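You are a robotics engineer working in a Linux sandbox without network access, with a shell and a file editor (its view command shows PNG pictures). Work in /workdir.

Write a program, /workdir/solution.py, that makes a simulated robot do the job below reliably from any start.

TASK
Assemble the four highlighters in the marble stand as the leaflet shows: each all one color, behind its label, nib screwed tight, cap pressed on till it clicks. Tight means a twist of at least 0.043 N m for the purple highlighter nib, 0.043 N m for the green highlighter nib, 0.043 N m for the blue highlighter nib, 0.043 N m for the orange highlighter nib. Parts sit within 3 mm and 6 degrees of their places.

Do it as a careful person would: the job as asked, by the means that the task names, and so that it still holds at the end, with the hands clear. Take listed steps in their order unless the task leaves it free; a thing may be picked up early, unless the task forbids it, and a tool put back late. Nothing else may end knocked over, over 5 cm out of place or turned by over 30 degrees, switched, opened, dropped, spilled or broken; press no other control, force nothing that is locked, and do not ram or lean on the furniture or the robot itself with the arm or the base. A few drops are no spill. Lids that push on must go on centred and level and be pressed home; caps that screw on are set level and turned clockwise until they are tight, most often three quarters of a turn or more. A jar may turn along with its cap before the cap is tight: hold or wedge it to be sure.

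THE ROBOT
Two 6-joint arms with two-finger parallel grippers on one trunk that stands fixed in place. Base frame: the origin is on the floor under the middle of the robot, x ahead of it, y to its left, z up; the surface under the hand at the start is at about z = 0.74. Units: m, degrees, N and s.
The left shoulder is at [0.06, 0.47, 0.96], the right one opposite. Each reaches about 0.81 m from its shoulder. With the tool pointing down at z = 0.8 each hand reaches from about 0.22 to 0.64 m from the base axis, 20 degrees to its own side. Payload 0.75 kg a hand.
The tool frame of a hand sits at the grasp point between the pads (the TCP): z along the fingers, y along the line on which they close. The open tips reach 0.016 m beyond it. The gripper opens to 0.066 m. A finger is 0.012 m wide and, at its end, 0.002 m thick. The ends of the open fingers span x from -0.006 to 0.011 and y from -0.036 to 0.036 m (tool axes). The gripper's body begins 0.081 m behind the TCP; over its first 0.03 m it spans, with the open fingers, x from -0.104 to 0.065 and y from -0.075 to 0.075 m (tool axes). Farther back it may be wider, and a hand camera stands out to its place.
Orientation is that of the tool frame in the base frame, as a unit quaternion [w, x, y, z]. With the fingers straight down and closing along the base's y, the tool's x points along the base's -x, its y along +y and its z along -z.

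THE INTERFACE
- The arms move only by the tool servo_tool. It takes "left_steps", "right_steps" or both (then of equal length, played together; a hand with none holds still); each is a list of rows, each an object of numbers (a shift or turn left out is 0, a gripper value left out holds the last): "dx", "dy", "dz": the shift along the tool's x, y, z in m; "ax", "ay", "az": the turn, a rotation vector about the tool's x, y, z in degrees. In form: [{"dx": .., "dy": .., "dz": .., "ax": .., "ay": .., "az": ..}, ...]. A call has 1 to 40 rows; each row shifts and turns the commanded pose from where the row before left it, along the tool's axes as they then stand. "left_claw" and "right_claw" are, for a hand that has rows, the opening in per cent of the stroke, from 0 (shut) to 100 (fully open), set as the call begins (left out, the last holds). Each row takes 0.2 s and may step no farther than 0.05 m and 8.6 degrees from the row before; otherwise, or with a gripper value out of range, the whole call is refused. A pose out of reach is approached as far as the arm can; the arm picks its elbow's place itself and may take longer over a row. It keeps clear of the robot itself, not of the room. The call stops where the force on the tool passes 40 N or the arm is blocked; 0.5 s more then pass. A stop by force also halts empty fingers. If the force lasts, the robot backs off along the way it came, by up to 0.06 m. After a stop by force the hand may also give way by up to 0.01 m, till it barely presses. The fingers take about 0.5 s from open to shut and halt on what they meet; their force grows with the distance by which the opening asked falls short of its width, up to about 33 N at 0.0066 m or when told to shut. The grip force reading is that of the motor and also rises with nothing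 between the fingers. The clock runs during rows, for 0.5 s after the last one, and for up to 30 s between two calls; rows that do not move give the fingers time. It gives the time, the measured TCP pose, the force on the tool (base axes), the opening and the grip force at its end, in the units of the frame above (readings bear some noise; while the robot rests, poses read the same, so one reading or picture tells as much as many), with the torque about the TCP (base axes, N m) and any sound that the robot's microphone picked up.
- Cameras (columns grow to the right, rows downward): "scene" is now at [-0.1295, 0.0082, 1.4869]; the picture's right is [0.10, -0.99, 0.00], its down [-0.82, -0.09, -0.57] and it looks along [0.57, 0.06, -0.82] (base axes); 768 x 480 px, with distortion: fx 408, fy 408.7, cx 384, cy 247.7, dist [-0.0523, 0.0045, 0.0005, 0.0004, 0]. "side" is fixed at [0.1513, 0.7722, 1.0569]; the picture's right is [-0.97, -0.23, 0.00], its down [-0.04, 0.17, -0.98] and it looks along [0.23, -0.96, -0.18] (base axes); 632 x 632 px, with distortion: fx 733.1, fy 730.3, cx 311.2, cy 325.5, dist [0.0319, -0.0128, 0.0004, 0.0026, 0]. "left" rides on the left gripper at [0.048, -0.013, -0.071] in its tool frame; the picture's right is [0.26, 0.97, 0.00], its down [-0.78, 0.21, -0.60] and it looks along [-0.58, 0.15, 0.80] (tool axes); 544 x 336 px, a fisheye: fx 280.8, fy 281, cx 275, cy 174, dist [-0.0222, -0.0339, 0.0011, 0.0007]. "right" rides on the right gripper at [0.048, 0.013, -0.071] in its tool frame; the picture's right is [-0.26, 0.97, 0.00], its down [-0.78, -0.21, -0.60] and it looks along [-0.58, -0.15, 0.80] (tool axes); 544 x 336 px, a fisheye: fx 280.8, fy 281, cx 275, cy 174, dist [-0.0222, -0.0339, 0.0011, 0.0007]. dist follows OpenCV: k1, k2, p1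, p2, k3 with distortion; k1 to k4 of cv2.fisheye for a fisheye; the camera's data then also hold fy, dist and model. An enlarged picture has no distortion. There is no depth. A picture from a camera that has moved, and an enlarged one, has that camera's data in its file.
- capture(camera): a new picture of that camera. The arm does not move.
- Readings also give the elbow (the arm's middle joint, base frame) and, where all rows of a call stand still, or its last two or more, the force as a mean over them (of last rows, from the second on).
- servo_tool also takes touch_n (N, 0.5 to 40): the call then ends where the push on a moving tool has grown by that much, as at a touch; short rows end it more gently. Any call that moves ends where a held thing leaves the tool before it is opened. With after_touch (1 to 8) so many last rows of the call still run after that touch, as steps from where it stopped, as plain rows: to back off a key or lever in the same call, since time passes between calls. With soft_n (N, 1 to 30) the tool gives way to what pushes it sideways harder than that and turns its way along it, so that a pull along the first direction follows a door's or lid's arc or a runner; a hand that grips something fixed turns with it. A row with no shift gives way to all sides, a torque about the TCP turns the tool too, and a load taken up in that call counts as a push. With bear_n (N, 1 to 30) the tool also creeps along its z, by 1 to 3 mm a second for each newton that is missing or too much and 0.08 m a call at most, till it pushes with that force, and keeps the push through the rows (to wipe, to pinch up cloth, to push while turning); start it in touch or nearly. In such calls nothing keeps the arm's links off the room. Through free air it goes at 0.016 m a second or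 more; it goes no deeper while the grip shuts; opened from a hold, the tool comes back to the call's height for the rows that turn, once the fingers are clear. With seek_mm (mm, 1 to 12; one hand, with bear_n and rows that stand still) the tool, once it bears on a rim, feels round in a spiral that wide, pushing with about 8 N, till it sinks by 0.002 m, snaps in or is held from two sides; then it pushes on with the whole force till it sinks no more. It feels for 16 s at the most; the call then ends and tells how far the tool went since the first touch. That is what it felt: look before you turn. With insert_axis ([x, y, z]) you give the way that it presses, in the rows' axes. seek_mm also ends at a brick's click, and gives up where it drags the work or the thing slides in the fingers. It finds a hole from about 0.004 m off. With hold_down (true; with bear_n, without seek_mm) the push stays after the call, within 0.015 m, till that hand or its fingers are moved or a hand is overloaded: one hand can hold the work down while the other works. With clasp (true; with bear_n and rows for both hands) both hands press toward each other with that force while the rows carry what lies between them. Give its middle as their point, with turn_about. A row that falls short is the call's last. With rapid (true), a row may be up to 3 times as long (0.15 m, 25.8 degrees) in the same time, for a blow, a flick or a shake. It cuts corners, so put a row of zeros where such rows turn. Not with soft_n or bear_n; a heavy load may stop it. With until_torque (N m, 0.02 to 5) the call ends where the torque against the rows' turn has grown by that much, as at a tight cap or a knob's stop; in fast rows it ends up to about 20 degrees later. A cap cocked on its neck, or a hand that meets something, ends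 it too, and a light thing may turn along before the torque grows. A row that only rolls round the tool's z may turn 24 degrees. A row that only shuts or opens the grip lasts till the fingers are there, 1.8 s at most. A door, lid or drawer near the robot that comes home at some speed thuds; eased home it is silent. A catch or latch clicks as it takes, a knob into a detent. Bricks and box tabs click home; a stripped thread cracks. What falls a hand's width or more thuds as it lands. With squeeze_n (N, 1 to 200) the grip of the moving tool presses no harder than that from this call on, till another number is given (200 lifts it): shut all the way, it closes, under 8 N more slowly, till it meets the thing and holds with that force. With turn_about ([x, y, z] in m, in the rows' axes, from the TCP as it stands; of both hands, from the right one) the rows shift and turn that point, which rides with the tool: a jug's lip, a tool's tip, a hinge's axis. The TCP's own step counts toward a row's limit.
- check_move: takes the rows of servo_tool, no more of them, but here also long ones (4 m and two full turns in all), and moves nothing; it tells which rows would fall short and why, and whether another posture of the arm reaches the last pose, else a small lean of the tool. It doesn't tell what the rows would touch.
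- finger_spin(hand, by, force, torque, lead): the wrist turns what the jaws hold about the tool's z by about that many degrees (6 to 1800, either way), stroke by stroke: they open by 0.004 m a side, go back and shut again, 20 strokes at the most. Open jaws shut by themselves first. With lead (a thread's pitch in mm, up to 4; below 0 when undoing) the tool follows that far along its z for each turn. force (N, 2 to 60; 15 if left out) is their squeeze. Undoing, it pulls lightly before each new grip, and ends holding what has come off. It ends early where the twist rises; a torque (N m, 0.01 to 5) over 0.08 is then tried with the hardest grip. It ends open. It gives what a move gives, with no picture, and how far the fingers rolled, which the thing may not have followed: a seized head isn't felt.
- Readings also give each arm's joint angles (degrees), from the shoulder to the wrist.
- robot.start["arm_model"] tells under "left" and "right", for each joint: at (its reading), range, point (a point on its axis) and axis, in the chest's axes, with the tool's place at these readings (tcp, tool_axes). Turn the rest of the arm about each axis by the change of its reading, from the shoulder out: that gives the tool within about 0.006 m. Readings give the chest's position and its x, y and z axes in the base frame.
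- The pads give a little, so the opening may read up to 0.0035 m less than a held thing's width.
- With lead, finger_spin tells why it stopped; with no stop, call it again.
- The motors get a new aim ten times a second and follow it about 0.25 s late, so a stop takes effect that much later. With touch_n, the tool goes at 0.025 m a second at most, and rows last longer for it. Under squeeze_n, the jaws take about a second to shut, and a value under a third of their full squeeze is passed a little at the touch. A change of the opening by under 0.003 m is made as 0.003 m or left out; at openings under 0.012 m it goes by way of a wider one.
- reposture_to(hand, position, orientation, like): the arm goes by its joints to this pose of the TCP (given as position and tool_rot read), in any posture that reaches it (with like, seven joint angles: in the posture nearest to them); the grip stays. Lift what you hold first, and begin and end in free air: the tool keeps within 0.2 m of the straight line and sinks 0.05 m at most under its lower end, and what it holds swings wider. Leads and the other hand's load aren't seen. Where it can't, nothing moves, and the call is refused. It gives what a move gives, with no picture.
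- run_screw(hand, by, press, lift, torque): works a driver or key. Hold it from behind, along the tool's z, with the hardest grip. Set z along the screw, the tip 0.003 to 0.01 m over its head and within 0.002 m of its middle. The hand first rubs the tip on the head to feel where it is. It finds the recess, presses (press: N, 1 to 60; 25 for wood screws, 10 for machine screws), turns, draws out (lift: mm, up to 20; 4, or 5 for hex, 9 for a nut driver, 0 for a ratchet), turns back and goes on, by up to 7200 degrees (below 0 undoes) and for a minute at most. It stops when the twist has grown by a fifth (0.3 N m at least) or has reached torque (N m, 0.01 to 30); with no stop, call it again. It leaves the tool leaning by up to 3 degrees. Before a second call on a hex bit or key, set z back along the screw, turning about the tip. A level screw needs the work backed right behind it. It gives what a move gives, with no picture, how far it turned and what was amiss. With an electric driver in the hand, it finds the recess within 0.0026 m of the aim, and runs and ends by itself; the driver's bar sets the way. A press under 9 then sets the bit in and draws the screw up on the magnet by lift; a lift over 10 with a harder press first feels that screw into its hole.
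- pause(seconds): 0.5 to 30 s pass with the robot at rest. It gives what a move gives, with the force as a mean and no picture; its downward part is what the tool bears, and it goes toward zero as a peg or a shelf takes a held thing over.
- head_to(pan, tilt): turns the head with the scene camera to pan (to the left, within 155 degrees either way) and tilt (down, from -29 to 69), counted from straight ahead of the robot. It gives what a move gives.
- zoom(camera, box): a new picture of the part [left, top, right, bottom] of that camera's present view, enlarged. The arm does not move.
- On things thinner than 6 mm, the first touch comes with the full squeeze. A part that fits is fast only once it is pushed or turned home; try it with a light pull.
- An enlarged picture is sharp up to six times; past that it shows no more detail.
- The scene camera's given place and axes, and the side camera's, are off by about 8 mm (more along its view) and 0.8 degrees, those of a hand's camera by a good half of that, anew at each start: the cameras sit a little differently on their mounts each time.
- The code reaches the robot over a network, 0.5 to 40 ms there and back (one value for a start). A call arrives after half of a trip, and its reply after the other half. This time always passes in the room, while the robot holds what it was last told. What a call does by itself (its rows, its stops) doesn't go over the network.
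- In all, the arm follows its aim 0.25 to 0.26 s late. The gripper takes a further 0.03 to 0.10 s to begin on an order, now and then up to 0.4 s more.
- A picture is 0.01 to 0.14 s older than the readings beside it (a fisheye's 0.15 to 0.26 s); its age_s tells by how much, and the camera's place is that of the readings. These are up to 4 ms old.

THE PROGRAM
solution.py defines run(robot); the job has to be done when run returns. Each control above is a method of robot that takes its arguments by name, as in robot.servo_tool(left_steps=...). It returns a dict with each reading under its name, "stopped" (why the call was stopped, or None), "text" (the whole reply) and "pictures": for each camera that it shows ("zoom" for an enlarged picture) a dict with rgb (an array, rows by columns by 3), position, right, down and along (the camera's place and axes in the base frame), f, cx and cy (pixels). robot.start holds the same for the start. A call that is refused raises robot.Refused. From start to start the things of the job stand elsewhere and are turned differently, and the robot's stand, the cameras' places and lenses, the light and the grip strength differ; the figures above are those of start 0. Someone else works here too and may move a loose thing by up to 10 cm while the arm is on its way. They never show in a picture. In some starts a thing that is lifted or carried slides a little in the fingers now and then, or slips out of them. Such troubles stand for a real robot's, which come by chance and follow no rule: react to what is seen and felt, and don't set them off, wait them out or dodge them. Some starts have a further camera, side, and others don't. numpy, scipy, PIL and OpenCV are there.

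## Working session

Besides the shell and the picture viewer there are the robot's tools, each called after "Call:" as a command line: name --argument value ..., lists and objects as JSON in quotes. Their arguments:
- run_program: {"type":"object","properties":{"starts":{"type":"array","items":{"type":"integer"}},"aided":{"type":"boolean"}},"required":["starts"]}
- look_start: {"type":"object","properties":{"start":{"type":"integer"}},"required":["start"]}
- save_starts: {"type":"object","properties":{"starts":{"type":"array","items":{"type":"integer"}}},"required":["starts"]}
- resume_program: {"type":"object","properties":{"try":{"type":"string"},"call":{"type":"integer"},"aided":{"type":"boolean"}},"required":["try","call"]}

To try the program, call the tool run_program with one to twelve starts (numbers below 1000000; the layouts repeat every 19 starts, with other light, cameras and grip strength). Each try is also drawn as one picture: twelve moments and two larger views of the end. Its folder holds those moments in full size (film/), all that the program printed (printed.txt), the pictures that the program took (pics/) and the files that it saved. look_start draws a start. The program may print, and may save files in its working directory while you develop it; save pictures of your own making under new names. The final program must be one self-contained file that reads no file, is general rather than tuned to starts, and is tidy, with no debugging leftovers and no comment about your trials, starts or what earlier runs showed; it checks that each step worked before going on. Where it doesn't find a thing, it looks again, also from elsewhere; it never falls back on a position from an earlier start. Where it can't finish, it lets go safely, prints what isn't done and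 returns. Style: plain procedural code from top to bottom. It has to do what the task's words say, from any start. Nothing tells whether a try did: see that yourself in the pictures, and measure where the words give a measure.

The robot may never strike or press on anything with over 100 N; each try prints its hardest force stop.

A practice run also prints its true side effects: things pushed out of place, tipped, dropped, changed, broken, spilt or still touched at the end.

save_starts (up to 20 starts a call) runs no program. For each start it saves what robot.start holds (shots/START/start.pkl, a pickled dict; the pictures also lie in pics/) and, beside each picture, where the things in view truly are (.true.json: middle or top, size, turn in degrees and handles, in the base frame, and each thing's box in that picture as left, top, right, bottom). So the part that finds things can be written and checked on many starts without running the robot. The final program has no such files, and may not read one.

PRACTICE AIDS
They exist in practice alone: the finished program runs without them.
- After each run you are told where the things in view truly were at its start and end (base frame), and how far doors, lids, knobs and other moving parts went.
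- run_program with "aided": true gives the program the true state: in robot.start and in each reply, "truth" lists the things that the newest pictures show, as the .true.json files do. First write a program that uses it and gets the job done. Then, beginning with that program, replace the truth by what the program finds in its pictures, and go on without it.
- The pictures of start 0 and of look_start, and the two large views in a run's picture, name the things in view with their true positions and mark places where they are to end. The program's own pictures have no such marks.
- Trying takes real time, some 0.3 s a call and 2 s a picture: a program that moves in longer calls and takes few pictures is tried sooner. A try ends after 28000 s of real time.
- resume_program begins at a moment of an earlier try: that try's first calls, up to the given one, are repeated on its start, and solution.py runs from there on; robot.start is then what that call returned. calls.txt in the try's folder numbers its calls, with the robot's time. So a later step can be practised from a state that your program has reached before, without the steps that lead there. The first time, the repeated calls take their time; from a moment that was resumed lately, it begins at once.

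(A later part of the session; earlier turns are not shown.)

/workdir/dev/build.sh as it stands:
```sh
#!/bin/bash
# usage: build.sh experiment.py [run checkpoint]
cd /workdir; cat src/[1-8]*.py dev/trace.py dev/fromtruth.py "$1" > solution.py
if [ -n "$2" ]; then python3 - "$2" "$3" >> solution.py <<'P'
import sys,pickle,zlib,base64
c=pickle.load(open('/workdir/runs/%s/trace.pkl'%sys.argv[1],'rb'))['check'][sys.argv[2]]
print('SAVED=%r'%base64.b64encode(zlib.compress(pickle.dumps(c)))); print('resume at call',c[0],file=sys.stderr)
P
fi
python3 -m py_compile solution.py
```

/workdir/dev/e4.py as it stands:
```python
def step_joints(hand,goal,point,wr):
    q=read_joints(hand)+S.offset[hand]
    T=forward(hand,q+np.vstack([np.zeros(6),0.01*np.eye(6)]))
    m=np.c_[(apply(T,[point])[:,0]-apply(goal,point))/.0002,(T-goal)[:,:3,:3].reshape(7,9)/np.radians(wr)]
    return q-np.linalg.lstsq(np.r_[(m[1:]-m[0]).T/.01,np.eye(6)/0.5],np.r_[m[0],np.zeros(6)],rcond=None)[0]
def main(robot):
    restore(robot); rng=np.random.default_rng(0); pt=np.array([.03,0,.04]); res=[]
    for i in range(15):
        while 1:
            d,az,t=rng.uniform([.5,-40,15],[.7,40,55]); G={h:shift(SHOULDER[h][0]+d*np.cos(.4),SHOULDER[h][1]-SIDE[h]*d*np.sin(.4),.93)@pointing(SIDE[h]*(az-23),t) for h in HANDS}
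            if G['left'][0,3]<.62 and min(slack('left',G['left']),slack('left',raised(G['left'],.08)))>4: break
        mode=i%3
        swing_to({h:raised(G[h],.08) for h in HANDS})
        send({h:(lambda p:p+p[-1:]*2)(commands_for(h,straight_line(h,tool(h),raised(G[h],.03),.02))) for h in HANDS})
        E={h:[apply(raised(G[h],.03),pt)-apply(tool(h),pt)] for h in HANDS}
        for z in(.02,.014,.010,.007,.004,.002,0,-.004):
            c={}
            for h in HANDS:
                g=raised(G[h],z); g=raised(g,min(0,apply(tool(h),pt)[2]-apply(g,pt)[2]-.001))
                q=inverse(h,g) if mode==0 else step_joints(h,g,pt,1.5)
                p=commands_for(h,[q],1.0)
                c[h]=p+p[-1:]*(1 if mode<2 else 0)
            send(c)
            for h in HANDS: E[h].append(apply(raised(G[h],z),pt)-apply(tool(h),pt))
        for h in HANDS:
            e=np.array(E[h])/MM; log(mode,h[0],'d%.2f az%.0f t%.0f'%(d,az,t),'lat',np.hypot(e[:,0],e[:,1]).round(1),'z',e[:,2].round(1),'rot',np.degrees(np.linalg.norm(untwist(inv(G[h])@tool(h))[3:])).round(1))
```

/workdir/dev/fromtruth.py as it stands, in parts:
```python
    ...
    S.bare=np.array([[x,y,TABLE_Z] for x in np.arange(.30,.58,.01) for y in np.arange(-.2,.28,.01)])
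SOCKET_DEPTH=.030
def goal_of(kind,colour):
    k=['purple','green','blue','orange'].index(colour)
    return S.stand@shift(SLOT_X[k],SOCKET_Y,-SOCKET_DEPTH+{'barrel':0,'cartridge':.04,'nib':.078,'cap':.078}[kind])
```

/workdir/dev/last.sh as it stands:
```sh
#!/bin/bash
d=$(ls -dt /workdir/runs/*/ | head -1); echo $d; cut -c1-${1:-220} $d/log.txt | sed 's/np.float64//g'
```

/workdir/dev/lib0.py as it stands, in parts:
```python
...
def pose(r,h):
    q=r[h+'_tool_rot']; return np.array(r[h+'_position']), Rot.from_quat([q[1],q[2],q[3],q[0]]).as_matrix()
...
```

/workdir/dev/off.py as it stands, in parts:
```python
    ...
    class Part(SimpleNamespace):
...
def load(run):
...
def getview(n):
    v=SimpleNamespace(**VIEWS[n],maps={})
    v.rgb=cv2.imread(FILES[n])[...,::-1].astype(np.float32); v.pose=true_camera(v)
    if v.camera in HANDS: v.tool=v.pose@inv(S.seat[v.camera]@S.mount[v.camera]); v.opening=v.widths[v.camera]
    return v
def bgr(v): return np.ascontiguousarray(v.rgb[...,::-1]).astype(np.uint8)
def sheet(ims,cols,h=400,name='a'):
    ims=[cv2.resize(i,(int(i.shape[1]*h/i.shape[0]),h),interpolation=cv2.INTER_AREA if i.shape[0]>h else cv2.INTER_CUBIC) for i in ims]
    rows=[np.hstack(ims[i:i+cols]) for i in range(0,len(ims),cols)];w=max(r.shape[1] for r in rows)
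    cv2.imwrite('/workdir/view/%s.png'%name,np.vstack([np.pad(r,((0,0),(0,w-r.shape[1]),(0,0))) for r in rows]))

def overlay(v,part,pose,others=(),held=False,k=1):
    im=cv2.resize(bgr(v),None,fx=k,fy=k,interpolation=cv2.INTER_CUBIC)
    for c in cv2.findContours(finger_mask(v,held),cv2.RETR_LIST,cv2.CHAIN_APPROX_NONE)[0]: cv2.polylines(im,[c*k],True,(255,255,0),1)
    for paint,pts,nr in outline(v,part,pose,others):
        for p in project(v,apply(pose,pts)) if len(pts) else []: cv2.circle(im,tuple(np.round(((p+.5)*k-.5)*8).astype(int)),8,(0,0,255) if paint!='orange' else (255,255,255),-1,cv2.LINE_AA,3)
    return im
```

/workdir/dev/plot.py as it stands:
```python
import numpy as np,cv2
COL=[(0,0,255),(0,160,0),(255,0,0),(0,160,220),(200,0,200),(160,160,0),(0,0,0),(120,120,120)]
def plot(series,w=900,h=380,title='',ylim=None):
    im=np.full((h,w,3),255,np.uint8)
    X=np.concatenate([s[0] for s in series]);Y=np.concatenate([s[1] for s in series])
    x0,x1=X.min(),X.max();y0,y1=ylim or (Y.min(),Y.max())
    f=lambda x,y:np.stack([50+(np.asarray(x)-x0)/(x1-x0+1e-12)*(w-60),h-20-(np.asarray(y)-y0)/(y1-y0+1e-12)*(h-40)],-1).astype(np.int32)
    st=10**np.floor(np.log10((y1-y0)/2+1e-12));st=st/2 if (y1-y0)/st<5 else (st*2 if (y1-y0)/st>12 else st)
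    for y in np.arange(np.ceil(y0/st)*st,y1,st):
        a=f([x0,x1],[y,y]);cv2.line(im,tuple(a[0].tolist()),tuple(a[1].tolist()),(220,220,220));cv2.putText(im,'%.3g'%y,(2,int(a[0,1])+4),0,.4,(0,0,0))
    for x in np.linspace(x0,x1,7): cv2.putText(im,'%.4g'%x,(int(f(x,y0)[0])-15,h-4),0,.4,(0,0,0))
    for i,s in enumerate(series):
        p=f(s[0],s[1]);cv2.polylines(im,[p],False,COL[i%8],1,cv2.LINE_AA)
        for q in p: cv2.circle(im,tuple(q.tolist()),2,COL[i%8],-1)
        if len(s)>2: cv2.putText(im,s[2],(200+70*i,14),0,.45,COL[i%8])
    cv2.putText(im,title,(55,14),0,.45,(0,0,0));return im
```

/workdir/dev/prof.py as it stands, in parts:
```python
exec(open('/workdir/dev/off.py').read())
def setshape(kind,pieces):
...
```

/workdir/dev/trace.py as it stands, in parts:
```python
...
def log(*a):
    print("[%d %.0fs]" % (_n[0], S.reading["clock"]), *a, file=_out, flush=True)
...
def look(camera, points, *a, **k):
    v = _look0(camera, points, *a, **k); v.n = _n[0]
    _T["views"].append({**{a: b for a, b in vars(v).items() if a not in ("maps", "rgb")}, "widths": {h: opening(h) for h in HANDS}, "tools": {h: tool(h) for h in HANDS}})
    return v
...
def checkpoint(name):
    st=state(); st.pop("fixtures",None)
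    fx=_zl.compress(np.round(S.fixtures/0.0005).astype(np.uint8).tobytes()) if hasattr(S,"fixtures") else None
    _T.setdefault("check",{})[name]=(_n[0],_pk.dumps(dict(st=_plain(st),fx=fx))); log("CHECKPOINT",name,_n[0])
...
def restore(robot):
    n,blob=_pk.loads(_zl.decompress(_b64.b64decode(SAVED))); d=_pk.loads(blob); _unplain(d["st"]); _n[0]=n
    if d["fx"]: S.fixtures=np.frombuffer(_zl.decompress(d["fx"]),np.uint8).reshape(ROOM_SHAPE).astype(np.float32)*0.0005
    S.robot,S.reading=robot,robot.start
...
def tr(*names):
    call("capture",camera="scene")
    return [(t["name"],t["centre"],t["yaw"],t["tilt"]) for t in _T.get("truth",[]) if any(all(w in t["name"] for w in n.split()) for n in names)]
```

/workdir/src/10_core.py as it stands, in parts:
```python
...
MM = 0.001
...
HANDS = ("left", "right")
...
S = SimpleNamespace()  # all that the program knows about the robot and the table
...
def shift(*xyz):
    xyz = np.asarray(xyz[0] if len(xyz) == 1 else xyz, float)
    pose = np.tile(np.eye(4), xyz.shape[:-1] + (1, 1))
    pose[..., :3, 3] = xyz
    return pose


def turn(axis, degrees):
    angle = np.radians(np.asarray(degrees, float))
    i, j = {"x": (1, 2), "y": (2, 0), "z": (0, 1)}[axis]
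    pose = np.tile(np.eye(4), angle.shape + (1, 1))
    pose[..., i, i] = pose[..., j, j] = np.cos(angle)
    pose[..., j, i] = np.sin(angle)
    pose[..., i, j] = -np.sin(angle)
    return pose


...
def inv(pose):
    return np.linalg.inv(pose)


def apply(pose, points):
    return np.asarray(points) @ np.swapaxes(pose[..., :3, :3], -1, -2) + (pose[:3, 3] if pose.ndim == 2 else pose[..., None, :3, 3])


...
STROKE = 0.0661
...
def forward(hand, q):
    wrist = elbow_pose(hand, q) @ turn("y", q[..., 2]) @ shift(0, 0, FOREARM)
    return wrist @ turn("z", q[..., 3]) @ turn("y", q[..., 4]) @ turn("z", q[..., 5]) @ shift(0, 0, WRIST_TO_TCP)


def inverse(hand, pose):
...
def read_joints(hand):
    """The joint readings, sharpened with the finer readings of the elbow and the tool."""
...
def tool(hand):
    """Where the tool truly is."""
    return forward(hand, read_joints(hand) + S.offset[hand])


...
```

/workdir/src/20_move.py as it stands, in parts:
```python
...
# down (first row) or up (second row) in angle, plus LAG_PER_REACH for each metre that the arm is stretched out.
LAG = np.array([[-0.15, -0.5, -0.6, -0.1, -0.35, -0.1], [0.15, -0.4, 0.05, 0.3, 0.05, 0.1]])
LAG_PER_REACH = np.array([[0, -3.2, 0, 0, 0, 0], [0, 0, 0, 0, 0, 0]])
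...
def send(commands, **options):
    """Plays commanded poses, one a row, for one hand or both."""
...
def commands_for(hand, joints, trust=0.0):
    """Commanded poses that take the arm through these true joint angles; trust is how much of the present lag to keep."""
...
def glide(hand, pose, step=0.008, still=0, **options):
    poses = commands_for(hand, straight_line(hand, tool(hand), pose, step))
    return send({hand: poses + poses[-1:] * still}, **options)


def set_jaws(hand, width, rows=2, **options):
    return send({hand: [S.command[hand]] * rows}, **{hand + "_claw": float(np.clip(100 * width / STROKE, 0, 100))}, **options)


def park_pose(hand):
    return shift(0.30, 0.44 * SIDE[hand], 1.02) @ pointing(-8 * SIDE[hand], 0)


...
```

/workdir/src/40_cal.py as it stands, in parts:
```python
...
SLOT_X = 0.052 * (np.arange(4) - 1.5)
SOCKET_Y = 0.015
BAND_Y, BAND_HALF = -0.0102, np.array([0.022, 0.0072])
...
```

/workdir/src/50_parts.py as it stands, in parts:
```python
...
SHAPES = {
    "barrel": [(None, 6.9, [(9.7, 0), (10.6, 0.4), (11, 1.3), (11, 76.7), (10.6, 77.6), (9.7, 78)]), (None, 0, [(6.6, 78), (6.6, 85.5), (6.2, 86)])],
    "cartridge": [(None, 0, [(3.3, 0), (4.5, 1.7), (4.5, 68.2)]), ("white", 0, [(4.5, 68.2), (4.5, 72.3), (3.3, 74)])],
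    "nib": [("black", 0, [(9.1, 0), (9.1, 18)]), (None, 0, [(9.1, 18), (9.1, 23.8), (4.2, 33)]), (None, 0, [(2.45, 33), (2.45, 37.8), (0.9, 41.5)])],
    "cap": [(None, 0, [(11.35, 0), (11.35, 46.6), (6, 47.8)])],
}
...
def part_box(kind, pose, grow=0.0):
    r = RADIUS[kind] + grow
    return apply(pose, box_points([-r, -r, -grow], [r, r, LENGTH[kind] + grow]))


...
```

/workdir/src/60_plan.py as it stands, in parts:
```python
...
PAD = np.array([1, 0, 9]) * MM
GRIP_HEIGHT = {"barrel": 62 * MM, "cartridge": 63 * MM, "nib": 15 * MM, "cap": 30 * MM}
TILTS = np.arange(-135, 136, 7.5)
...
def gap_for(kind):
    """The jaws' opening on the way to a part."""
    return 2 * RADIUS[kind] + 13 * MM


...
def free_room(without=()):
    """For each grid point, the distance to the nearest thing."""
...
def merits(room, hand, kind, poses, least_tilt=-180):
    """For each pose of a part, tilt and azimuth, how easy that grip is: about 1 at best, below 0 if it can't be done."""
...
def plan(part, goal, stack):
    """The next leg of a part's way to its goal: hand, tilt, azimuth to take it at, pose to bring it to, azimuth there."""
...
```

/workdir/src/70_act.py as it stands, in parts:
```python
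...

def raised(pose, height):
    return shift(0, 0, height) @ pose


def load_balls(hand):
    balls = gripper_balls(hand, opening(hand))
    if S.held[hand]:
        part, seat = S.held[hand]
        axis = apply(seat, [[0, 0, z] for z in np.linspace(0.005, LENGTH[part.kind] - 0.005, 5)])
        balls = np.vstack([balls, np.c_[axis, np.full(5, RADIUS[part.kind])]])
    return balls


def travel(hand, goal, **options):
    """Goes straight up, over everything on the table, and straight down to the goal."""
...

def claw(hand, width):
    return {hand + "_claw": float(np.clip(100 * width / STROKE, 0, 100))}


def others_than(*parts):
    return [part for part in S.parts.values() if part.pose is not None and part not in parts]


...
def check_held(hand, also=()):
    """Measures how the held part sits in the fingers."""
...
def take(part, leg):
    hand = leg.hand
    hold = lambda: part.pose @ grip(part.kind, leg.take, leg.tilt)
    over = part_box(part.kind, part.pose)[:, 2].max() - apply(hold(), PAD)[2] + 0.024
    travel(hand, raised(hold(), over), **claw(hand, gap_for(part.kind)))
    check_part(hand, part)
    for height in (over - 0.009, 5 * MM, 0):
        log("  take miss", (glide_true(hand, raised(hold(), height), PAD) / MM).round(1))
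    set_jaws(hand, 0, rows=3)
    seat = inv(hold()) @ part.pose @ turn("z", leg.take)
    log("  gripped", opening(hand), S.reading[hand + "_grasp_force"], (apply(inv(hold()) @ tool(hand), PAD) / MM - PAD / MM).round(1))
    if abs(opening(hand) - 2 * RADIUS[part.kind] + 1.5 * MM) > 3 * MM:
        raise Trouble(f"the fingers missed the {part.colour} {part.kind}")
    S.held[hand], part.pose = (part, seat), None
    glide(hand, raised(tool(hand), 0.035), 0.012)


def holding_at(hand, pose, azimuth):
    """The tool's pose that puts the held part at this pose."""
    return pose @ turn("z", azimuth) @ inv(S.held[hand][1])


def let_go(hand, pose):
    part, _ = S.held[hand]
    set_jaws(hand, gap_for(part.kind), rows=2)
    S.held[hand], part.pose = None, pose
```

```bash
/workdir/dev/last.sh | cut -d']' -f2- | sort
```

```text
 0 l d0.50 az25 t52 lat [1.  1.4 0.9 1.9 0.9 0.8 0.7 0.  0.8] z [-2.5  1.1  1.8  2.2  1.3  0.9  0.7  0.9  0. ] rot 0.3
 0 l d0.52 az14 t41 lat [0.6 0.5 0.9 0.9 0.5 0.5 0.8 0.7 0.8] z [-1.   0.5  3.3  0.3 -1.3 -0.4  0.3  0.2  0.2] rot 0.4
 0 l d0.52 az27 t46 lat [2.6 2.1 0.5 0.2 1.2 0.4 0.2 0.8 0.9] z [-2.7  1.2 -0.8 -0.4  0.4  1.2  1.1 -0.5 -1.1] rot 0.2
 0 l d0.58 az-24 t19 lat [0.5 1.3 1.  1.2 2.3 1.8 1.2 2.  0.5] z [-0.8  3.9 -0.7 -0.4  2.2  3.   1.3 -0.7  0.9] rot 0.3
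 0 l d0.58 az19 t43 lat [0.9 0.2 0.8 1.  0.7 0.5 1.1 0.2 2.2] z [-0.6 -0.  -0.7 -0.7 -0.   0.5 -0.2  0.9  2.6] rot 0.6
 0 r d0.50 az25 t52 lat [0.2 0.8 1.5 0.9 0.8 0.2 0.5 1.  0.2] z [-1.6  1.3  1.4  1.8  1.2  0.2 -0.6  0.3 -1.3] rot 0.2
 0 r d0.52 az14 t41 lat [0.5 0.9 1.1 1.  1.1 1.1 1.2 1.3 0.2] z [-1.7  1.5  0.5  0.3  0.5  1.3 -0.2  0.4  0.1] rot 0.2
 0 r d0.52 az27 t46 lat [1.  0.9 0.5 0.9 0.7 0.5 1.  0.5 1.3] z [-0.9  0.6  1.1  1.6  1.5 -0.4 -0.6 -1.   1.9] rot 0.4
 0 r d0.58 az-24 t19 lat [0.3 1.3 0.6 0.9 2.3 1.2 1.4 2.8 0.4] z [ 4.8 -0.1  0.8  1.3  4.3  5.6  6.8  3.9  1.5] rot 0.2
 0 r d0.58 az19 t43 lat [1.  1.3 0.9 0.9 0.9 1.1 1.  0.5 1. ] z [-0.9  2.   0.7  2.   0.7  1.1 -0.   2.2 -0.7] rot 0.4
 1 l d0.53 az38 t51 lat [1.  1.4 0.4 0.7 0.5 0.2 0.6 2.2 1.4] z [-2.5  1.6  1.3  0.8  0.1  0.6 -0.3 -1.   0.8] rot 2.5
 1 l d0.54 az29 t37 lat [1.9 1.5 0.5 1.2 1.4 0.3 0.4 0.5 0.2] z [-0.5  3.  -1.5 -0.4 -1.4  0.6  0.7  0.   0.1] rot 1.7
 1 l d0.54 az35 t30 lat [1.1 1.9 0.2 0.3 0.7 1.3 2.9 0.8 0.4] z [ 0.1  0.8  1.  -0.7  0.1  3.   1.5  3.  -0.3] rot 1.3
 1 l d0.55 az30 t17 lat [1.1 0.5 0.8 1.  0.7 0.9 1.  0.7 0.3] z [-1.7  0.9  1.   4.2  1.5  0.5 -0.2  1.8  0.6] rot 1.5
 1 l d0.60 az31 t52 lat [1.9 1.8 0.3 0.4 0.3 0.6 0.4 1.1 0.3] z [-1.   0.7  0.8 -0.6 -0.6  1.5  0.  -0.6 -0.7] rot 1.9
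 1 r d0.53 az38 t51 lat [0.3 1.1 0.7 0.5 1.3 0.9 0.2 1.5 0.1] z [-0.8  1.4  1.4  0.6 -0.5 -0.1  0.4  0.8  0.1] rot 2.6
 1 r d0.54 az29 t37 lat [1.4 1.8 1.2 0.5 0.5 1.1 0.7 0.6 1.1] z [-0.3 -0.   2.5  0.3 -0.3 -0.7  1.3  0.6 -0.8] rot 1.8
 1 r d0.54 az35 t30 lat [0.2 1.6 0.4 0.5 0.6 0.2 0.6 0.7 0.1] z [-0.5  1.7 -0.9  0.5  0.7  1.1  0.4  0.5  1.6] rot 1.6
 1 r d0.55 az30 t17 lat [0.9 0.3 0.6 1.1 0.7 0.5 0.6 0.9 0.1] z [ 2.4  3.4 -0.7  2.1  1.2  1.5  0.6  1.   1.5] rot 1.0
 1 r d0.60 az31 t52 lat [2.  1.6 0.6 0.5 0.7 0.2 0.1 0.8 0.4] z [ 1.   0.9 -0.6  2.3  1.4  1.   1.4  2.5  0. ] rot 2.0
 2 l d0.51 az19 t40 lat [1.3 0.2 1.4 1.6 0.9 0.7 0.4 0.3 0.9] z [-2.7  0.   0.1  0.9  0.6  1.5  0.3  0.3  0.3] rot 2.2
 2 l d0.56 az-6 t16 lat [1.3 0.2 0.2 0.6 1.1 0.4 1.4 0.7 0.4] z [-0.3 -0.2  1.2  1.7  2.2  0.9  2.1  1.7  0.7] rot 0.9
 2 l d0.57 az-28 t33 lat [0.6 1.2 0.2 0.8 1.7 1.1 0.5 0.2 1. ] z [ 0.   1.9  1.3  0.8 -2.1  0.3  0.8  0.8 -1.3] rot 1.3
 2 l d0.57 az6 t28 lat [0.2 2.3 1.1 0.7 0.7 0.5 0.7 0.3 1.1] z [-0.2  1.2 -0.8  2.   1.1 -0.6  0.1 -0.7  0.4] rot 1.6
 2 l d0.59 az36 t35 lat [1.1 0.8 0.5 1.  0.6 0.4 0.8 0.3 0.5] z [ 0.2  1.1 -1.1  3.4  2.6  2.6  1.3  0.5 -0.6] rot 1.7
 2 r d0.51 az19 t40 lat [1.2 2.3 1.4 1.  1.3 0.4 0.5 0.4 0.7] z [-2.  -2.3  3.3  1.6 -1.4  0.4  1.5  0.5  1.7] rot 2.3
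 2 r d0.56 az-6 t16 lat [0.6 0.7 0.8 0.6 0.1 0.3 0.2 0.5 0.2] z [-0.4  0.4  0.1  1.5  0.8  0.5  0.9 -0.1 -0.4] rot 1.8
 2 r d0.57 az-28 t33 lat [1.8 2.3 0.7 0.9 0.5 0.2 1.2 0.8 0.2] z [ 1.1  1.   1.   3.   1.5 -0.5  0.2  1.7  1.5] rot 1.6
 2 r d0.57 az6 t28 lat [0.4 0.7 0.7 0.8 0.7 0.6 0.4 0.5 0.9] z [-1.  -0.2  1.4  1.  -0.1 -0.4  0.3  1.3 -0. ] rot 1.5
 2 r d0.59 az36 t35 lat [0.7 0.8 0.5 0.6 0.5 0.6 1.3 0.4 0.7] z [1.5 0.1 2.9 1.8 0.6 1.3 1.8 0.7 1.3] rot 1.7
 real time 97
/workdir/runs/013_start0/
```

```bash
cd /workdir; python3 - <<'E'
s=open('dev/e4.py').read()
s=s.replace("""                q=inverse(h,g) if mode==0 else step_joints(h,g,pt,1.5)
                p=commands_for(h,[q],1.0)
                c[h]=p+p[-1:]*(1 if mode<2 else 0)""","""                q=inverse(h,g) if mode==0 else step_joints(h,g,pt,1.5)
                p=commands_for(h,[q],1.0 if mode<2 else 0.5)
                c[h]=[forward(h,inverse(h,p[-1])-[0,1.3,0,0,0,0]),p[-1]]""").replace("range(15)","range(12)")
open('dev/e4.py','w').write(s)
E
dev/build.sh dev/e4.py 011_start0 cal
```

```text
resume at call 49
```

Call:
resume_program --try "011_start0" --call 49

```text
start 0: the program ran to its end; ended at 216 s after 120 calls; force stops 0; side effects: none; picture: runs/014_start0/film.png
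truly, at the start (base frame, m): marble desk stand middle [0.507, -0.034, 0.758], turned -101.0 degrees; purple highlighter barrel middle [0.335, -0.151, 0.783], turned 5.0 degrees; purple ink cartridge middle [0.384, 0.018, 0.782], turned -90.0 degrees; green highlighter barrel middle [0.506, 0.211, 0.783], turned -115.0 degrees; green ink cartridge middle [0.384, -0.066, 0.782], turned -90.0 degrees; blue highlighter barrel middle [0.524, 0.107, 0.783], turned 180.0 degrees; blue ink cartridge middle [0.385, 0.06, 0.782], turned -90.0 degrees; orange highlighter barrel middle [0.346, 0.162, 0.783], turned -140.0 degrees; orange ink cartridge middle [0.384, -0.024, 0.782], turned -90.0 degrees; purple highlighter nib middle [0.457, -0.187, 0.761], turned -85.0 degrees; purple barrel cap middle [0.581, -0.304, 0.764], turned -99.0 degrees; green highlighter nib middle [0.407, -0.22, 0.749], turned -67.0 degrees; green barrel cap middle [0.302, -0.271, 0.764], turned -105.0 degrees; blue highlighter nib middle [0.397, -0.135, 0.761], turned -108.0 degrees; blue barrel cap middle [0.404, -0.304, 0.764], turned -53.0 degrees; orange highlighter nib middle [0.461, -0.257, 0.761], turned -91.0 degrees
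truly, at the end (base frame, m): marble desk stand middle [0.507, -0.034, 0.758], turned -101.0 degrees; purple highlighter barrel middle [0.335, -0.151, 0.783], turned 5.0 degrees; purple ink cartridge middle [0.384, 0.018, 0.782], turned -90.0 degrees; green highlighter barrel middle [0.506, 0.211, 0.783], turned -115.0 degrees; green ink cartridge middle [0.384, -0.066, 0.782], turned -90.0 degrees; blue highlighter barrel middle [0.524, 0.107, 0.783], turned 180.0 degrees; blue ink cartridge middle [0.385, 0.06, 0.782], turned -90.0 degrees; orange highlighter barrel middle [0.346, 0.162, 0.783], turned -140.0 degrees; orange ink cartridge middle [0.384, -0.024, 0.782], turned -90.0 degrees; purple highlighter nib middle [0.457, -0.187, 0.761], turned -85.0 degrees; purple barrel cap middle [0.581, -0.304, 0.764], turned -99.0 degrees; green highlighter nib middle [0.407, -0.22, 0.749], turned -67.0 degrees; green barrel cap middle [0.302, -0.271, 0.764], turned -105.0 degrees; blue highlighter nib middle [0.397, -0.135, 0.761], turned -108.0 degrees; blue barrel cap middle [0.404, -0.304, 0.764], turned -53.0 degrees; orange highlighter nib middle [0.461, -0.257, 0.761], turned -91.0 degrees
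```

```bash
cd /workdir; /workdir/dev/last.sh | cut -d']' -f2- | sort | cut -c1-75; python3 - <<'E'
exec(open('/workdir/dev/off.py').read())
from plot import plot
ims=[]
for run in('013_start0','014_start0'):
  load(run); prev={}; D=[]
  for n,name,k,r,c,w in TR['calls']:
    S.reading=r
    for h in HANDS:
        q=read_joints(h); qc=inverse(h,c[h])
        if h in prev and len(k[h+'_steps'])<=2: D.append(np.r_[q-prev[h],qc-q,h=='left'])
        prev[h]=q
  D=np.array(D)
  for j in range(5):
    im=np.full((330,380,3),255,np.uint8); f=lambda x,y:(int(190+x*170),int(130-y*150))
    for y in(-1,-.5,0,.5): cv2.line(im,f(-2,y),f(2,y),(200,200,200)); cv2.putText(im,str(y),f(-1.1,y),0,.4,(0,0,0))
    for x in(-.5,0,.5): cv2.line(im,f(x,-2),f(x,2),(200,200,200))
    for d in D: cv2.circle(im,f(d[j],d[6+j]),2,(0,0,255) if d[12] else (255,0,0),-1)
    cv2.putText(im,'J%d lag vs move'%(j+1),(100,14),0,.5,(0,0,0)); ims.append(im)
sheet(ims,5,330)
E
```

```text
 0 l d0.50 az25 t52 lat [1.1 0.8 1.6 0.4 0.6 0.8 0.7 1.1 0.4] z [-1.9 -0.1 
 0 l d0.52 az14 t41 lat [0.9 0.5 2.1 1.9 0.6 0.5 1.4 1.9 0.3] z [-1.8 -0.8 
 0 l d0.52 az27 t46 lat [2.3 1.8 1.  2.  0.9 0.8 0.2 0.3 0.8] z [-3.9 -0.2 
 0 l d0.58 az-24 t19 lat [1.4 0.3 0.6 0.7 1.1 1.1 1.  1.7 1.6] z [ 6.1 -1.1
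 0 r d0.50 az25 t52 lat [1.4 1.9 1.5 0.3 0.7 2.8 0.6 0.3 1.2] z [-0.8 -0.3 
 0 r d0.52 az14 t41 lat [1.1 1.  0.7 0.2 0.5 0.7 0.1 1.  1. ] z [-1.7  0.2 
 0 r d0.52 az27 t46 lat [1.4 0.5 0.9 2.2 0.8 0.3 1.  1.1 0.4] z [-0.7  0.5 
 0 r d0.58 az-24 t19 lat [0.5 0.4 1.4 1.6 2.4 1.6 1.1 2.5 0.4] z [2.7 1.4 1
 1 l d0.54 az29 t37 lat [2.8 1.9 1.4 0.5 1.  0.7 0.5 0.4 0.3] z [-1.2  1.5 
 1 l d0.54 az35 t30 lat [1.3 1.4 0.2 0.6 1.  0.4 0.4 0.6 0.6] z [-1.5 -1.1 
 1 l d0.55 az30 t17 lat [0.4 0.8 1.  0.5 1.2 1.9 0.7 0.5 0.9] z [-2.6  0.1 
 1 l d0.60 az31 t52 lat [0.7 1.1 0.5 1.6 1.8 1.7 1.  1.2 1.9] z [-1.6  1.3 
 1 r d0.54 az29 t37 lat [0.9 0.8 0.9 1.  0.4 1.2 0.3 1.4 0.4] z [-0.4 -1.  
 1 r d0.54 az35 t30 lat [1.  1.2 0.9 1.8 1.  0.7 1.9 0.7 0.2] z [-0.9  0.1 
 1 r d0.55 az30 t17 lat [0.8 0.8 1.3 0.8 0.7 1.  1.7 2.4 0.2] z [ 0.4 -0.4 
 1 r d0.60 az31 t52 lat [2.7 2.2 0.7 0.6 0.6 1.4 0.8 1.  1. ] z [ 0.7  0.4 
 2 l d0.56 az-6 t16 lat [1.  0.6 0.7 1.5 2.4 1.1 1.1 0.3 0.5] z [ 0.  -0.4 
 2 l d0.57 az-28 t33 lat [0.8 1.3 0.9 0.5 0.3 0.9 1.3 0.8 0.3] z [-1.2  2.1
 2 l d0.57 az6 t28 lat [0.3 0.7 1.9 0.9 0.7 0.6 1.7 1.  0.2] z [ 1.1  0.3 -
 2 l d0.59 az36 t35 lat [2.2 0.9 1.1 1.  0.7 0.1 0.3 0.9 0.3] z [-1.3 -0.5 
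 2 r d0.56 az-6 t16 lat [0.7 1.1 1.5 0.9 0.8 1.  0.5 0.6 1.6] z [-1.1 -0.7 
 2 r d0.57 az-28 t33 lat [0.5 1.9 1.6 1.  0.9 0.4 0.5 0.2 0.9] z [ 0.6  0.9
 2 r d0.57 az6 t28 lat [0.6 1.4 0.3 0.2 0.7 0.6 0.2 1.4 0.2] z [-0.9  1.   
 2 r d0.59 az36 t35 lat [1.2 0.6 0.5 0.5 0.9 1.1 1.1 1.8 1. ] z [ 1.4  0.  
 real time 86
/workdir/runs/014_start0/
```

View /workdir/view/a.png

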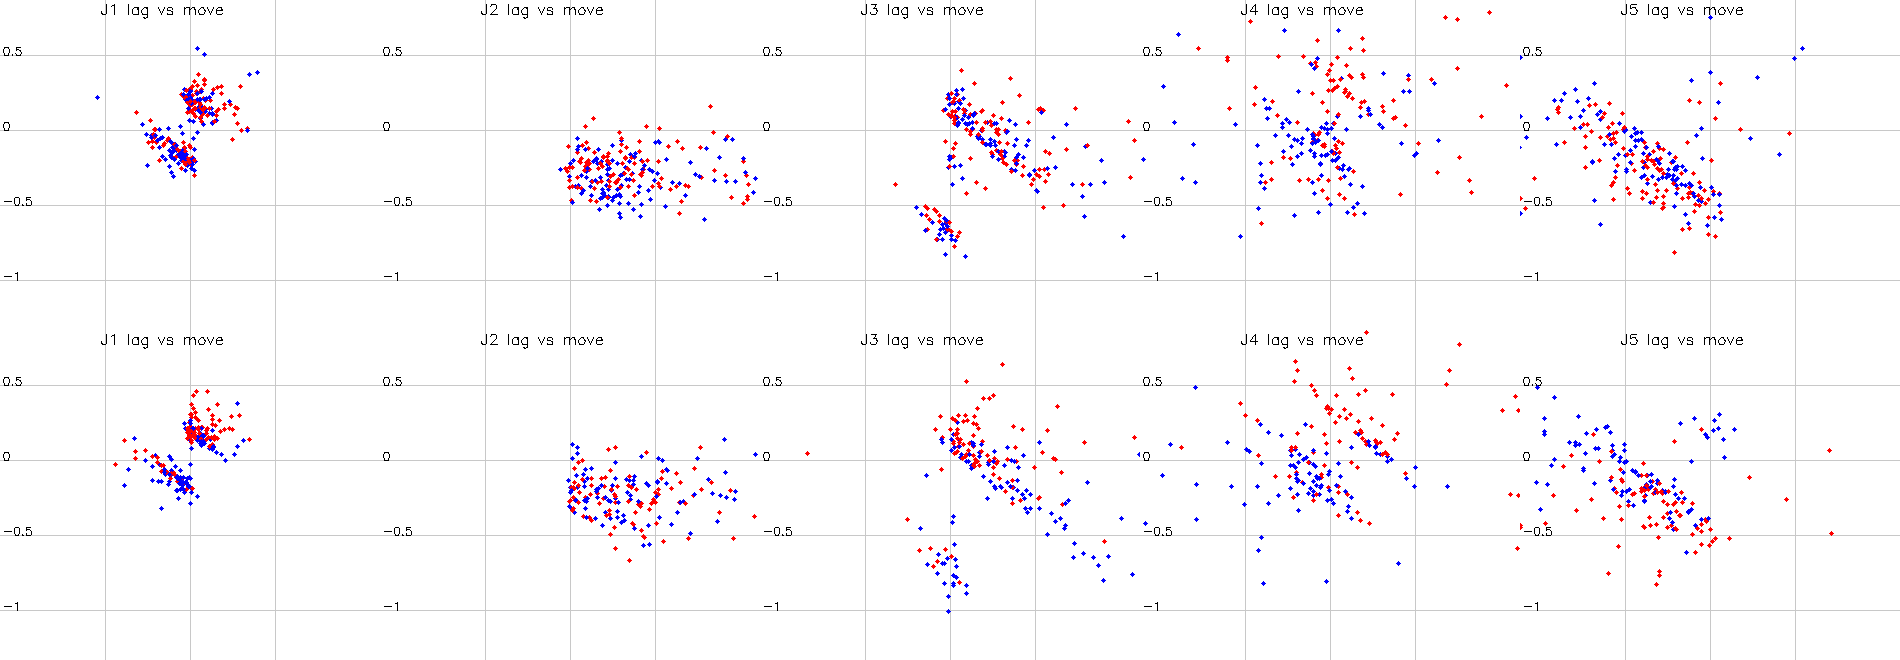

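```bash
cd /workdir; python3 - <<'E'
s=open('dev/trace.py').read()
s+='''
_fit0=fit_part
def fit_part(views,part,pose,frame,spread,others=(),held=False):
    r=_fit0(views,part,pose,frame,spread,others,held)
    _T.setdefault("fits",[]).append(dict(n=[v.n for v in views],kind=part.kind,colour=part.colour,start=pose,frame=frame,spread=spread,held=held,pose=r[0],share=r[1],others=[dict(kind=o.kind,colour=o.colour,pose=o.pose) for o in others]))
    return r
'''
open('dev/trace.py','w').write(s)
s=open('dev/off.py').read()
s+='''
def showfits(ns,cols=4,h=450):
    ims=[]
    for n in ns:
        v=getview(n); im=None
        for f in TR.get('fits',[]):
            if n in f['n'] and f['kind'] in SHAPES:
                o=overlay(v,Part(kind=f['kind'],colour=f['colour']),f['pose'],[Part(**d) for d in f['others']],f['held']); b=bgr(v)
                if im is None: im=o
                else: m=(o!=b).any(2); im[m]=o[m]
        im=bgr(v) if im is None else im; cv2.putText(im,str(n),(4,20),0,.7,(0,255,255),2); ims.append(im)
    sheet(ims,cols,h)
'''
open('dev/off.py','w').write(s)
exec(s); load('012_start0'); showfits([58,62,71,86,99,106,110,118,133,141],5,380)
E
```

```text
(no output)
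```

View /workdir/view/a.png

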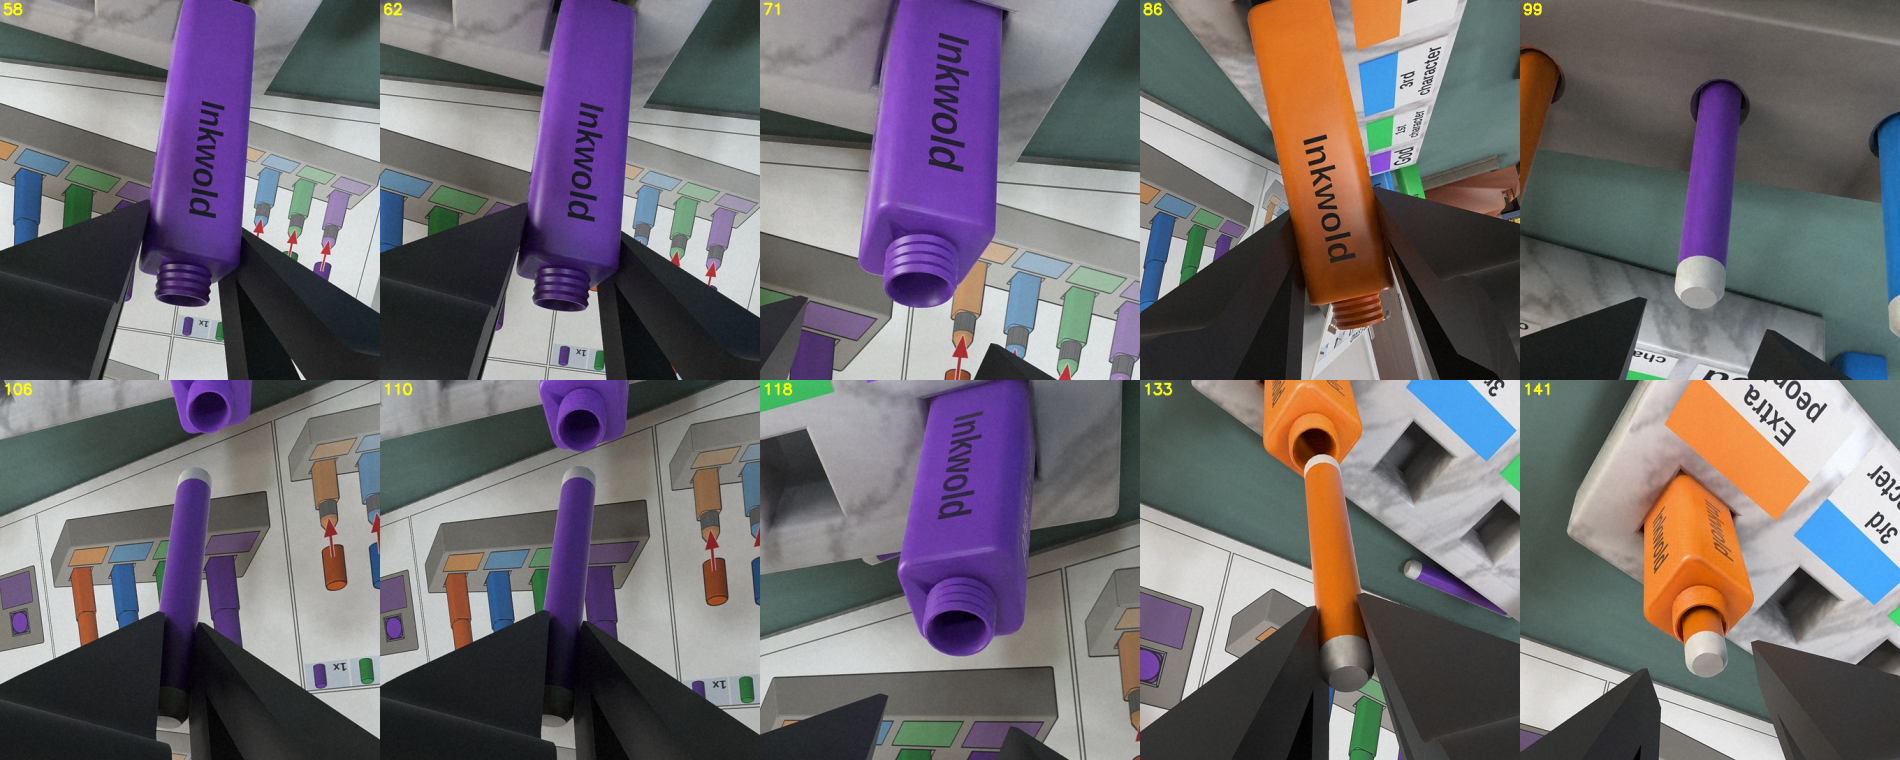

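```bash
cd /workdir; python3 - <<'E'
s=open('src/50_parts.py').read()
s=s.replace('''[(None, 0, [(3.3, 0), (4.5, 1.7), (4.5, 68.2)]), ("white", 0, [(4.5, 68.2), (4.5, 72.3), (3.3, 74)])],''','''[("white", 0, [(3.3, 0), (4.5, 1.7), (4.5, 5.8)]), (None, 0, [(4.5, 5.8), (4.5, 68.2)]), ("white", 0, [(4.5, 68.2), (4.5, 72.3), (3.3, 74)])],''')
open('src/50_parts.py','w').write(s)
s=open('src/60_plan.py').read().replace('"cartridge": 63 * MM','"cartridge": 54 * MM');open('src/60_plan.py','w').write(s)
s=open('src/20_move.py').read()
s=s.replace("LAG = np.array([[-0.15, -0.5, -0.6, -0.1, -0.35, -0.1], [0.15, -0.4, 0.05, 0.3, 0.05, 0.1]])","LAG = np.array([[-0.13, -0.5, -0.62, -0.1, -0.25, -0.1], [0.13, -0.33, 0.0, 0.25, 0.05, 0.1]])")
a=s.index('def set_jaws')
s=s[:a]+'''def missing(hand, pose, point):
    return apply(pose, point) - apply(tool(hand), point)


def nudge(hand, pose, point, **options):
    """One small step that brings a point of the tool to where it lies at this pose, sparing the joints as far as it can."""
    q = read_joints(hand) + S.offset[hand]
    tried = forward(hand, q + np.vstack([np.zeros(6), 0.01 * np.eye(6)]))
    miss = np.c_[(apply(tried, [point])[:, 0] - apply(pose, point)) / (0.2 * MM), (tried - pose)[:, :3, :3].reshape(7, 9) / 0.014]
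    step = np.linalg.lstsq(np.r_[(miss[1:] - miss[0]).T / 0.01, 2 * np.eye(6)], np.r_[miss[0], np.zeros(6)], rcond=None)[0]
    send({hand: commands_for(hand, [q - step], trust=np.array([1, 0, 1, 1, 1, 1]) * 0.8)}, **options)


def sink_to(hand, pose, point, tolerance=MM, tries=3):
    """Comes straight down to a pose in ever shorter steps, which keeps the shoulder's friction on one side."""
    for _ in range(12):
        miss = missing(hand, pose, point)
        height = -miss[2]
        if height < 1.2 * MM:
            tries -= 1
            if np.linalg.norm(miss[:2]) < tolerance or tries < 0:
                break
        if height > 0.016:
            glide(hand, raised(pose, 0.008), 0.012)
        else:
            nudge(hand, raised(pose, min(max(height - 5 * MM, height / 3 - MM, 0), height - 0.3 * MM)), point)
    return missing(hand, pose, point)


'''+s[a:]
s=s.replace('''def set_jaws(hand, width, rows=2, **options):
    return send({hand: [S.command[hand]] * rows}, **{hand + "_claw": float(np.clip(100 * width / STROKE, 0, 100))}, **options)''','''def claw(hand, width):
    return {hand + "_claw": float(np.clip(100 * width / STROKE, 0, 100))}


def set_jaws(hand, width, **options):
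    return send({hand: [S.command[hand]]}, **claw(hand, width), **options)''')
open('src/20_move.py','w').write(s)
s=open('src/10_core.py').read()
s=s.replace('def turn(axis','''def raised(pose, height):
    return shift(0, 0, height) @ pose


def turn(axis''');open('src/10_core.py','w').write(s)
s=open('src/70_act.py').read()
a=s.index('def raised');b=s.index('def load_balls');s=s[:a]+s[b:]
a=s.index('def claw');b=s.index('def others_than');s=s[:a]+s[b:]
s=s.replace('''    for height in (over - 0.009, 5 * MM, 0):
        log("  take miss", (glide_true(hand, raised(hold(), height), PAD) / MM).round(1))
    set_jaws(hand, 0, rows=3)
''','''    log("  take miss", (sink_to(hand, hold(), PAD, 1.2 * MM) / MM).round(1))
    set_jaws(hand, 0, squeeze_n=200)
''').replace("set_jaws(hand, gap_for(part.kind), rows=2)","set_jaws(hand, gap_for(part.kind))")
s+='''

def feel_in(hand, entry, point, depth):
    """Lowers the held part into its place, feeling round for it where it stops on the rim; gives how deep it got."""
    sink_to(hand, raised(entry, 1.5 * MM), point, 0.7 * MM)
    tries = 0
    for _ in range(45):
        sunk = missing(hand, entry, point)[2]
        if sunk > depth:
            break
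        aside = apply(turn("z", 137.5 * tries), [0.62 * MM * np.sqrt(max(tries - 1, 0)), 0, 0])
        nudge(hand, shift(aside) @ raised(entry, -max(sunk, 0) - 3 * MM), point)
        log("  feel", tries, (missing(hand, entry, point) / MM).round(1), S.reading[hand + "_contact_force"])
        tries += missing(hand, entry, point)[2] < sunk + 0.7 * MM
        if tries > 14:
            break
    return missing(hand, entry, point)[2]
'''
open('src/70_act.py','w').write(s)
s=open('dev/fromtruth.py').read().replace('SOCKET_DEPTH=.030','SOCKET_DEPTH=.028').replace("'cartridge':.04","'cartridge':.026");open('dev/fromtruth.py','w').write(s)
s=open('src/40_cal.py').read().replace('SOCKET_Y = 0.015','SOCKET_Y = 0.016');open('src/40_cal.py','w').write(s)
E
cat > dev/e5.py <<'E'
def park(h): travel(h,park_pose(h))
def main(robot):
    restore(robot); c='orange'
    b=S.parts['barrel',c]; ct=S.parts['cartridge',c]; ct.pose=b.pose@shift(0,0,.026); S.parts['cartridge','purple'].pose=None
    p=S.parts['nib',c]; g=S.stand@shift(apply(inv(S.stand)@b.pose,[0,0,.078]))
    L=plan(p,g,[b,ct]); log(vars(L)|dict(pose=0)); h=L.hand
    take(p,L)
    travel(h,holding_at(h,raised(g,.032),L.put))
    v=check_held(h,[part_box('barrel',b.pose@shift(0,0,-.0),.002)[1::2]-[0,0,.025]])
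    P,s=fit_part([v],b,b.pose,np.eye(4),(2,2,.5,1,1,2),others_than(b)); log('barrel',s,(P-b.pose)[:3,3]); b.pose=P
    g=S.stand@shift(apply(inv(S.stand)@b.pose,[0,0,.078])); foot=S.held[h][1][:3,3]
    at=lambda az,z=0: holding_at(h,raised(g,z),az)
    log(sink_to(h,at(L.put,.023),foot))
    log('sunk',feel_in(h,at(L.put,.008),foot,.006))
    look(h,part_box('nib',g,.012)); log(tr(c+' nib',c+' barrel',c+' cart'))
    m=merits(free_room([p,b,ct]),h,'nib',[g],14)[0]
    for t in range(19,28): log(TILTS[t],''.join('#' if x>.5 else '+' if x>.1 else '.' for x in m[t]))
    checkpoint('set'); log(L.put)
E
dev/build.sh dev/e5.py 012_start0 carts
```

```text
resume at call 143
```

Call:
resume_program --try "012_start0" --call 143 --aided true

```text
start 0: the program ran to its end; ended at 238 s after 35 calls; force stops 0; side effects: hl nib orange is still touched; picture: runs/015_start0/film.png
truly, at the start (base frame, m): marble desk stand middle [0.507, -0.034, 0.758], turned -101.0 degrees; purple highlighter barrel middle [0.335, -0.151, 0.783], turned 5.0 degrees; purple ink cartridge middle [0.384, 0.018, 0.782], turned -90.0 degrees; green highlighter barrel middle [0.506, 0.211, 0.783], turned -115.0 degrees; green ink cartridge middle [0.384, -0.066, 0.782], turned -90.0 degrees; blue highlighter barrel middle [0.524, 0.107, 0.783], turned 180.0 degrees; blue ink cartridge middle [0.385, 0.06, 0.782], turned -90.0 degrees; orange highlighter barrel middle [0.346, 0.162, 0.783], turned -140.0 degrees; orange ink cartridge middle [0.384, -0.024, 0.782], turned -90.0 degrees; purple highlighter nib middle [0.457, -0.187, 0.761], turned -85.0 degrees; purple barrel cap middle [0.581, -0.304, 0.764], turned -99.0 degrees; green highlighter nib middle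 [0.407, -0.22, 0.749], turned -67.0 degrees; green barrel cap middle [0.302, -0.271, 0.764], turned -105.0 degrees; blue highlighter nib middle [0.397, -0.135, 0.761], turned -108.0 degrees; blue barrel cap middle [0.404, -0.304, 0.764], turned -53.0 degrees; orange highlighter nib middle [0.461, -0.257, 0.761], turned -91.0 degrees
truly, at the end (base frame, m): marble desk stand middle [0.508, -0.034, 0.758], turned -101.0 degrees; purple highlighter barrel middle [0.535, 0.04, 0.791], turned 79.0 degrees; purple ink cartridge middle [0.572, 0.016, 0.745], turned 1.0 degrees; green highlighter barrel middle [0.506, 0.211, 0.783], turned -115.0 degrees; green ink cartridge middle [0.385, -0.066, 0.782], turned -90.0 degrees; blue highlighter barrel middle [0.524, 0.107, 0.783], turned 180.0 degrees; blue ink cartridge middle [0.384, 0.06, 0.782], turned -90.0 degrees; orange highlighter barrel middle [0.507, -0.113, 0.791], turned -101.0 degrees; orange ink cartridge middle [0.507, -0.112, 0.811], turned -117.0 degrees; purple highlighter nib middle [0.457, -0.187, 0.761], turned -85.0 degrees; purple barrel cap middle [0.581, -0.304, 0.764], turned -99.0 degrees; green highlighter nib middle [0.407, -0.22, 0.749], turned -67.0 degrees; green barrel cap middle [0.302, -0.271, 0.764], turned -105.0 degrees; blue highlighter nib middle [0.397, -0.135, 0.761], turned -108.0 degrees; blue barrel cap middle [0.404, -0.304, 0.764], turned -53.0 degrees; orange highlighter nib middle [0.508, -0.112, 0.853], turned -123.0 degrees
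```

```bash
cd /workdir; dev/last.sh 300; python3 - <<'E'
exec(open('/workdir/dev/off.py').read())
load('015_start0'); showfits(list(VIEWS),3,544)
E
```

```text
/workdir/runs/015_start0/
[143 207s] {'hand': 'right', 'tilt': (15.0), 'take': (165.0), 'pose': 0, 'put': (142.5), 'final': True, 'merit': (1.2640275551812454)}
[145 212s] check nib orange 1.0 [1.4 0.3 0.3] 0.2
[151 217s]   take miss [-0.1  0.6  0.5]
[152 218s]   gripped 0.0168 32.9 [2.1 1.1 0.8]
[155 223s] held nib 0.93 [0.6 1.  8.1] [-0.1 -0.3  0. ] width 0.0168
[155 223s] barrel 0.6385542168674698 [-0.0005 -0.0006 -0.0001]
[157 224s] [ 0.0004  0.0005 -0.0008]
[161 227s]   feel 0 [-0.6 -0.4  1.8] [1.7, 2.0, 4.5]
[162 228s]   feel 0 [-0.9 -0.5  2. ] [0.5, 0.5, 8.6]
[163 228s]   feel 1 [-0.9 -0.4  2.1] [0.2, 1.0, 9.8]
[164 229s]   feel 2 [-1.6 -1.2  2.3] [7.5, 5.9, 11.3]
[165 230s]   feel 3 [-1.6 -1.   2.3] [7.6, 4.6, 10.9]
[166 231s]   feel 4 [-1.4 -1.1  2.3] [5.4, 3.2, 10.1]
[167 232s]   feel 5 [-1.1 -0.8  2.2] [7.6, 5.8, 12.7]
[168 232s]   feel 6 [-1.  -1.   2.3] [-3.0, -3.0, 10.0]
[169 233s]   feel 7 [-0.6 -0.7  2.4] [-1.2, -0.6, 7.6]
[170 234s]   feel 8 [-0.9 -0.9  2.2] [-5.7, -3.2, 3.3]
[171 234s]   feel 9 [-0.8 -0.9  2.5] [8.9, 5.9, 11.0]
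[172 235s]   feel 10 [-0.3 -0.2  2.3] [-2.1, -2.3, 7.1]
[173 236s]   feel 11 [-1.8 -1.7  2.1] [-11.6, -11.1, 5.4]
[174 237s]   feel 12 [-0.3 -1.   2.1] [11.0, 7.0, 1.4]
[175 237s]   feel 13 [-0.6 -1.2  2. ] [-9.2, -6.9, 5.8]
[176 238s]   feel 14 [-1.2 -1.5  2. ] [-1.4, -3.3, 7.5]
[176 238s] sunk 0.00196152598493593
[178 238s] [('orange highlighter barrel', [0.507, -0.113, 0.791], -101.0, 1), ('orange ink cartridge', [0.507, -0.112, 0.811], -117.0, 1), ('orange highlighter nib', [0.508, -0.112, 0.853], -123.0, 1)]
[178 238s] 7.5 ................................................
[178 238s] 15.0 ........######################+.................
[178 238s] 22.5 ........######################+.................
[178 238s] 30.0 .......+######################+.................
[178 238s] 37.5 ........##########++##########+.................
[178 238s] 45.0 ........#########....+########+.................
[178 238s] 52.5 ........#########....#########+.................
[178 238s] 60.0 ........#########+..+#########..................
[178 238s] 67.5 ........+#######+....########+..................
[178 238s] CHECKPOINT set 178
[178 238s] 142.5
[178 238s] real time 145
```

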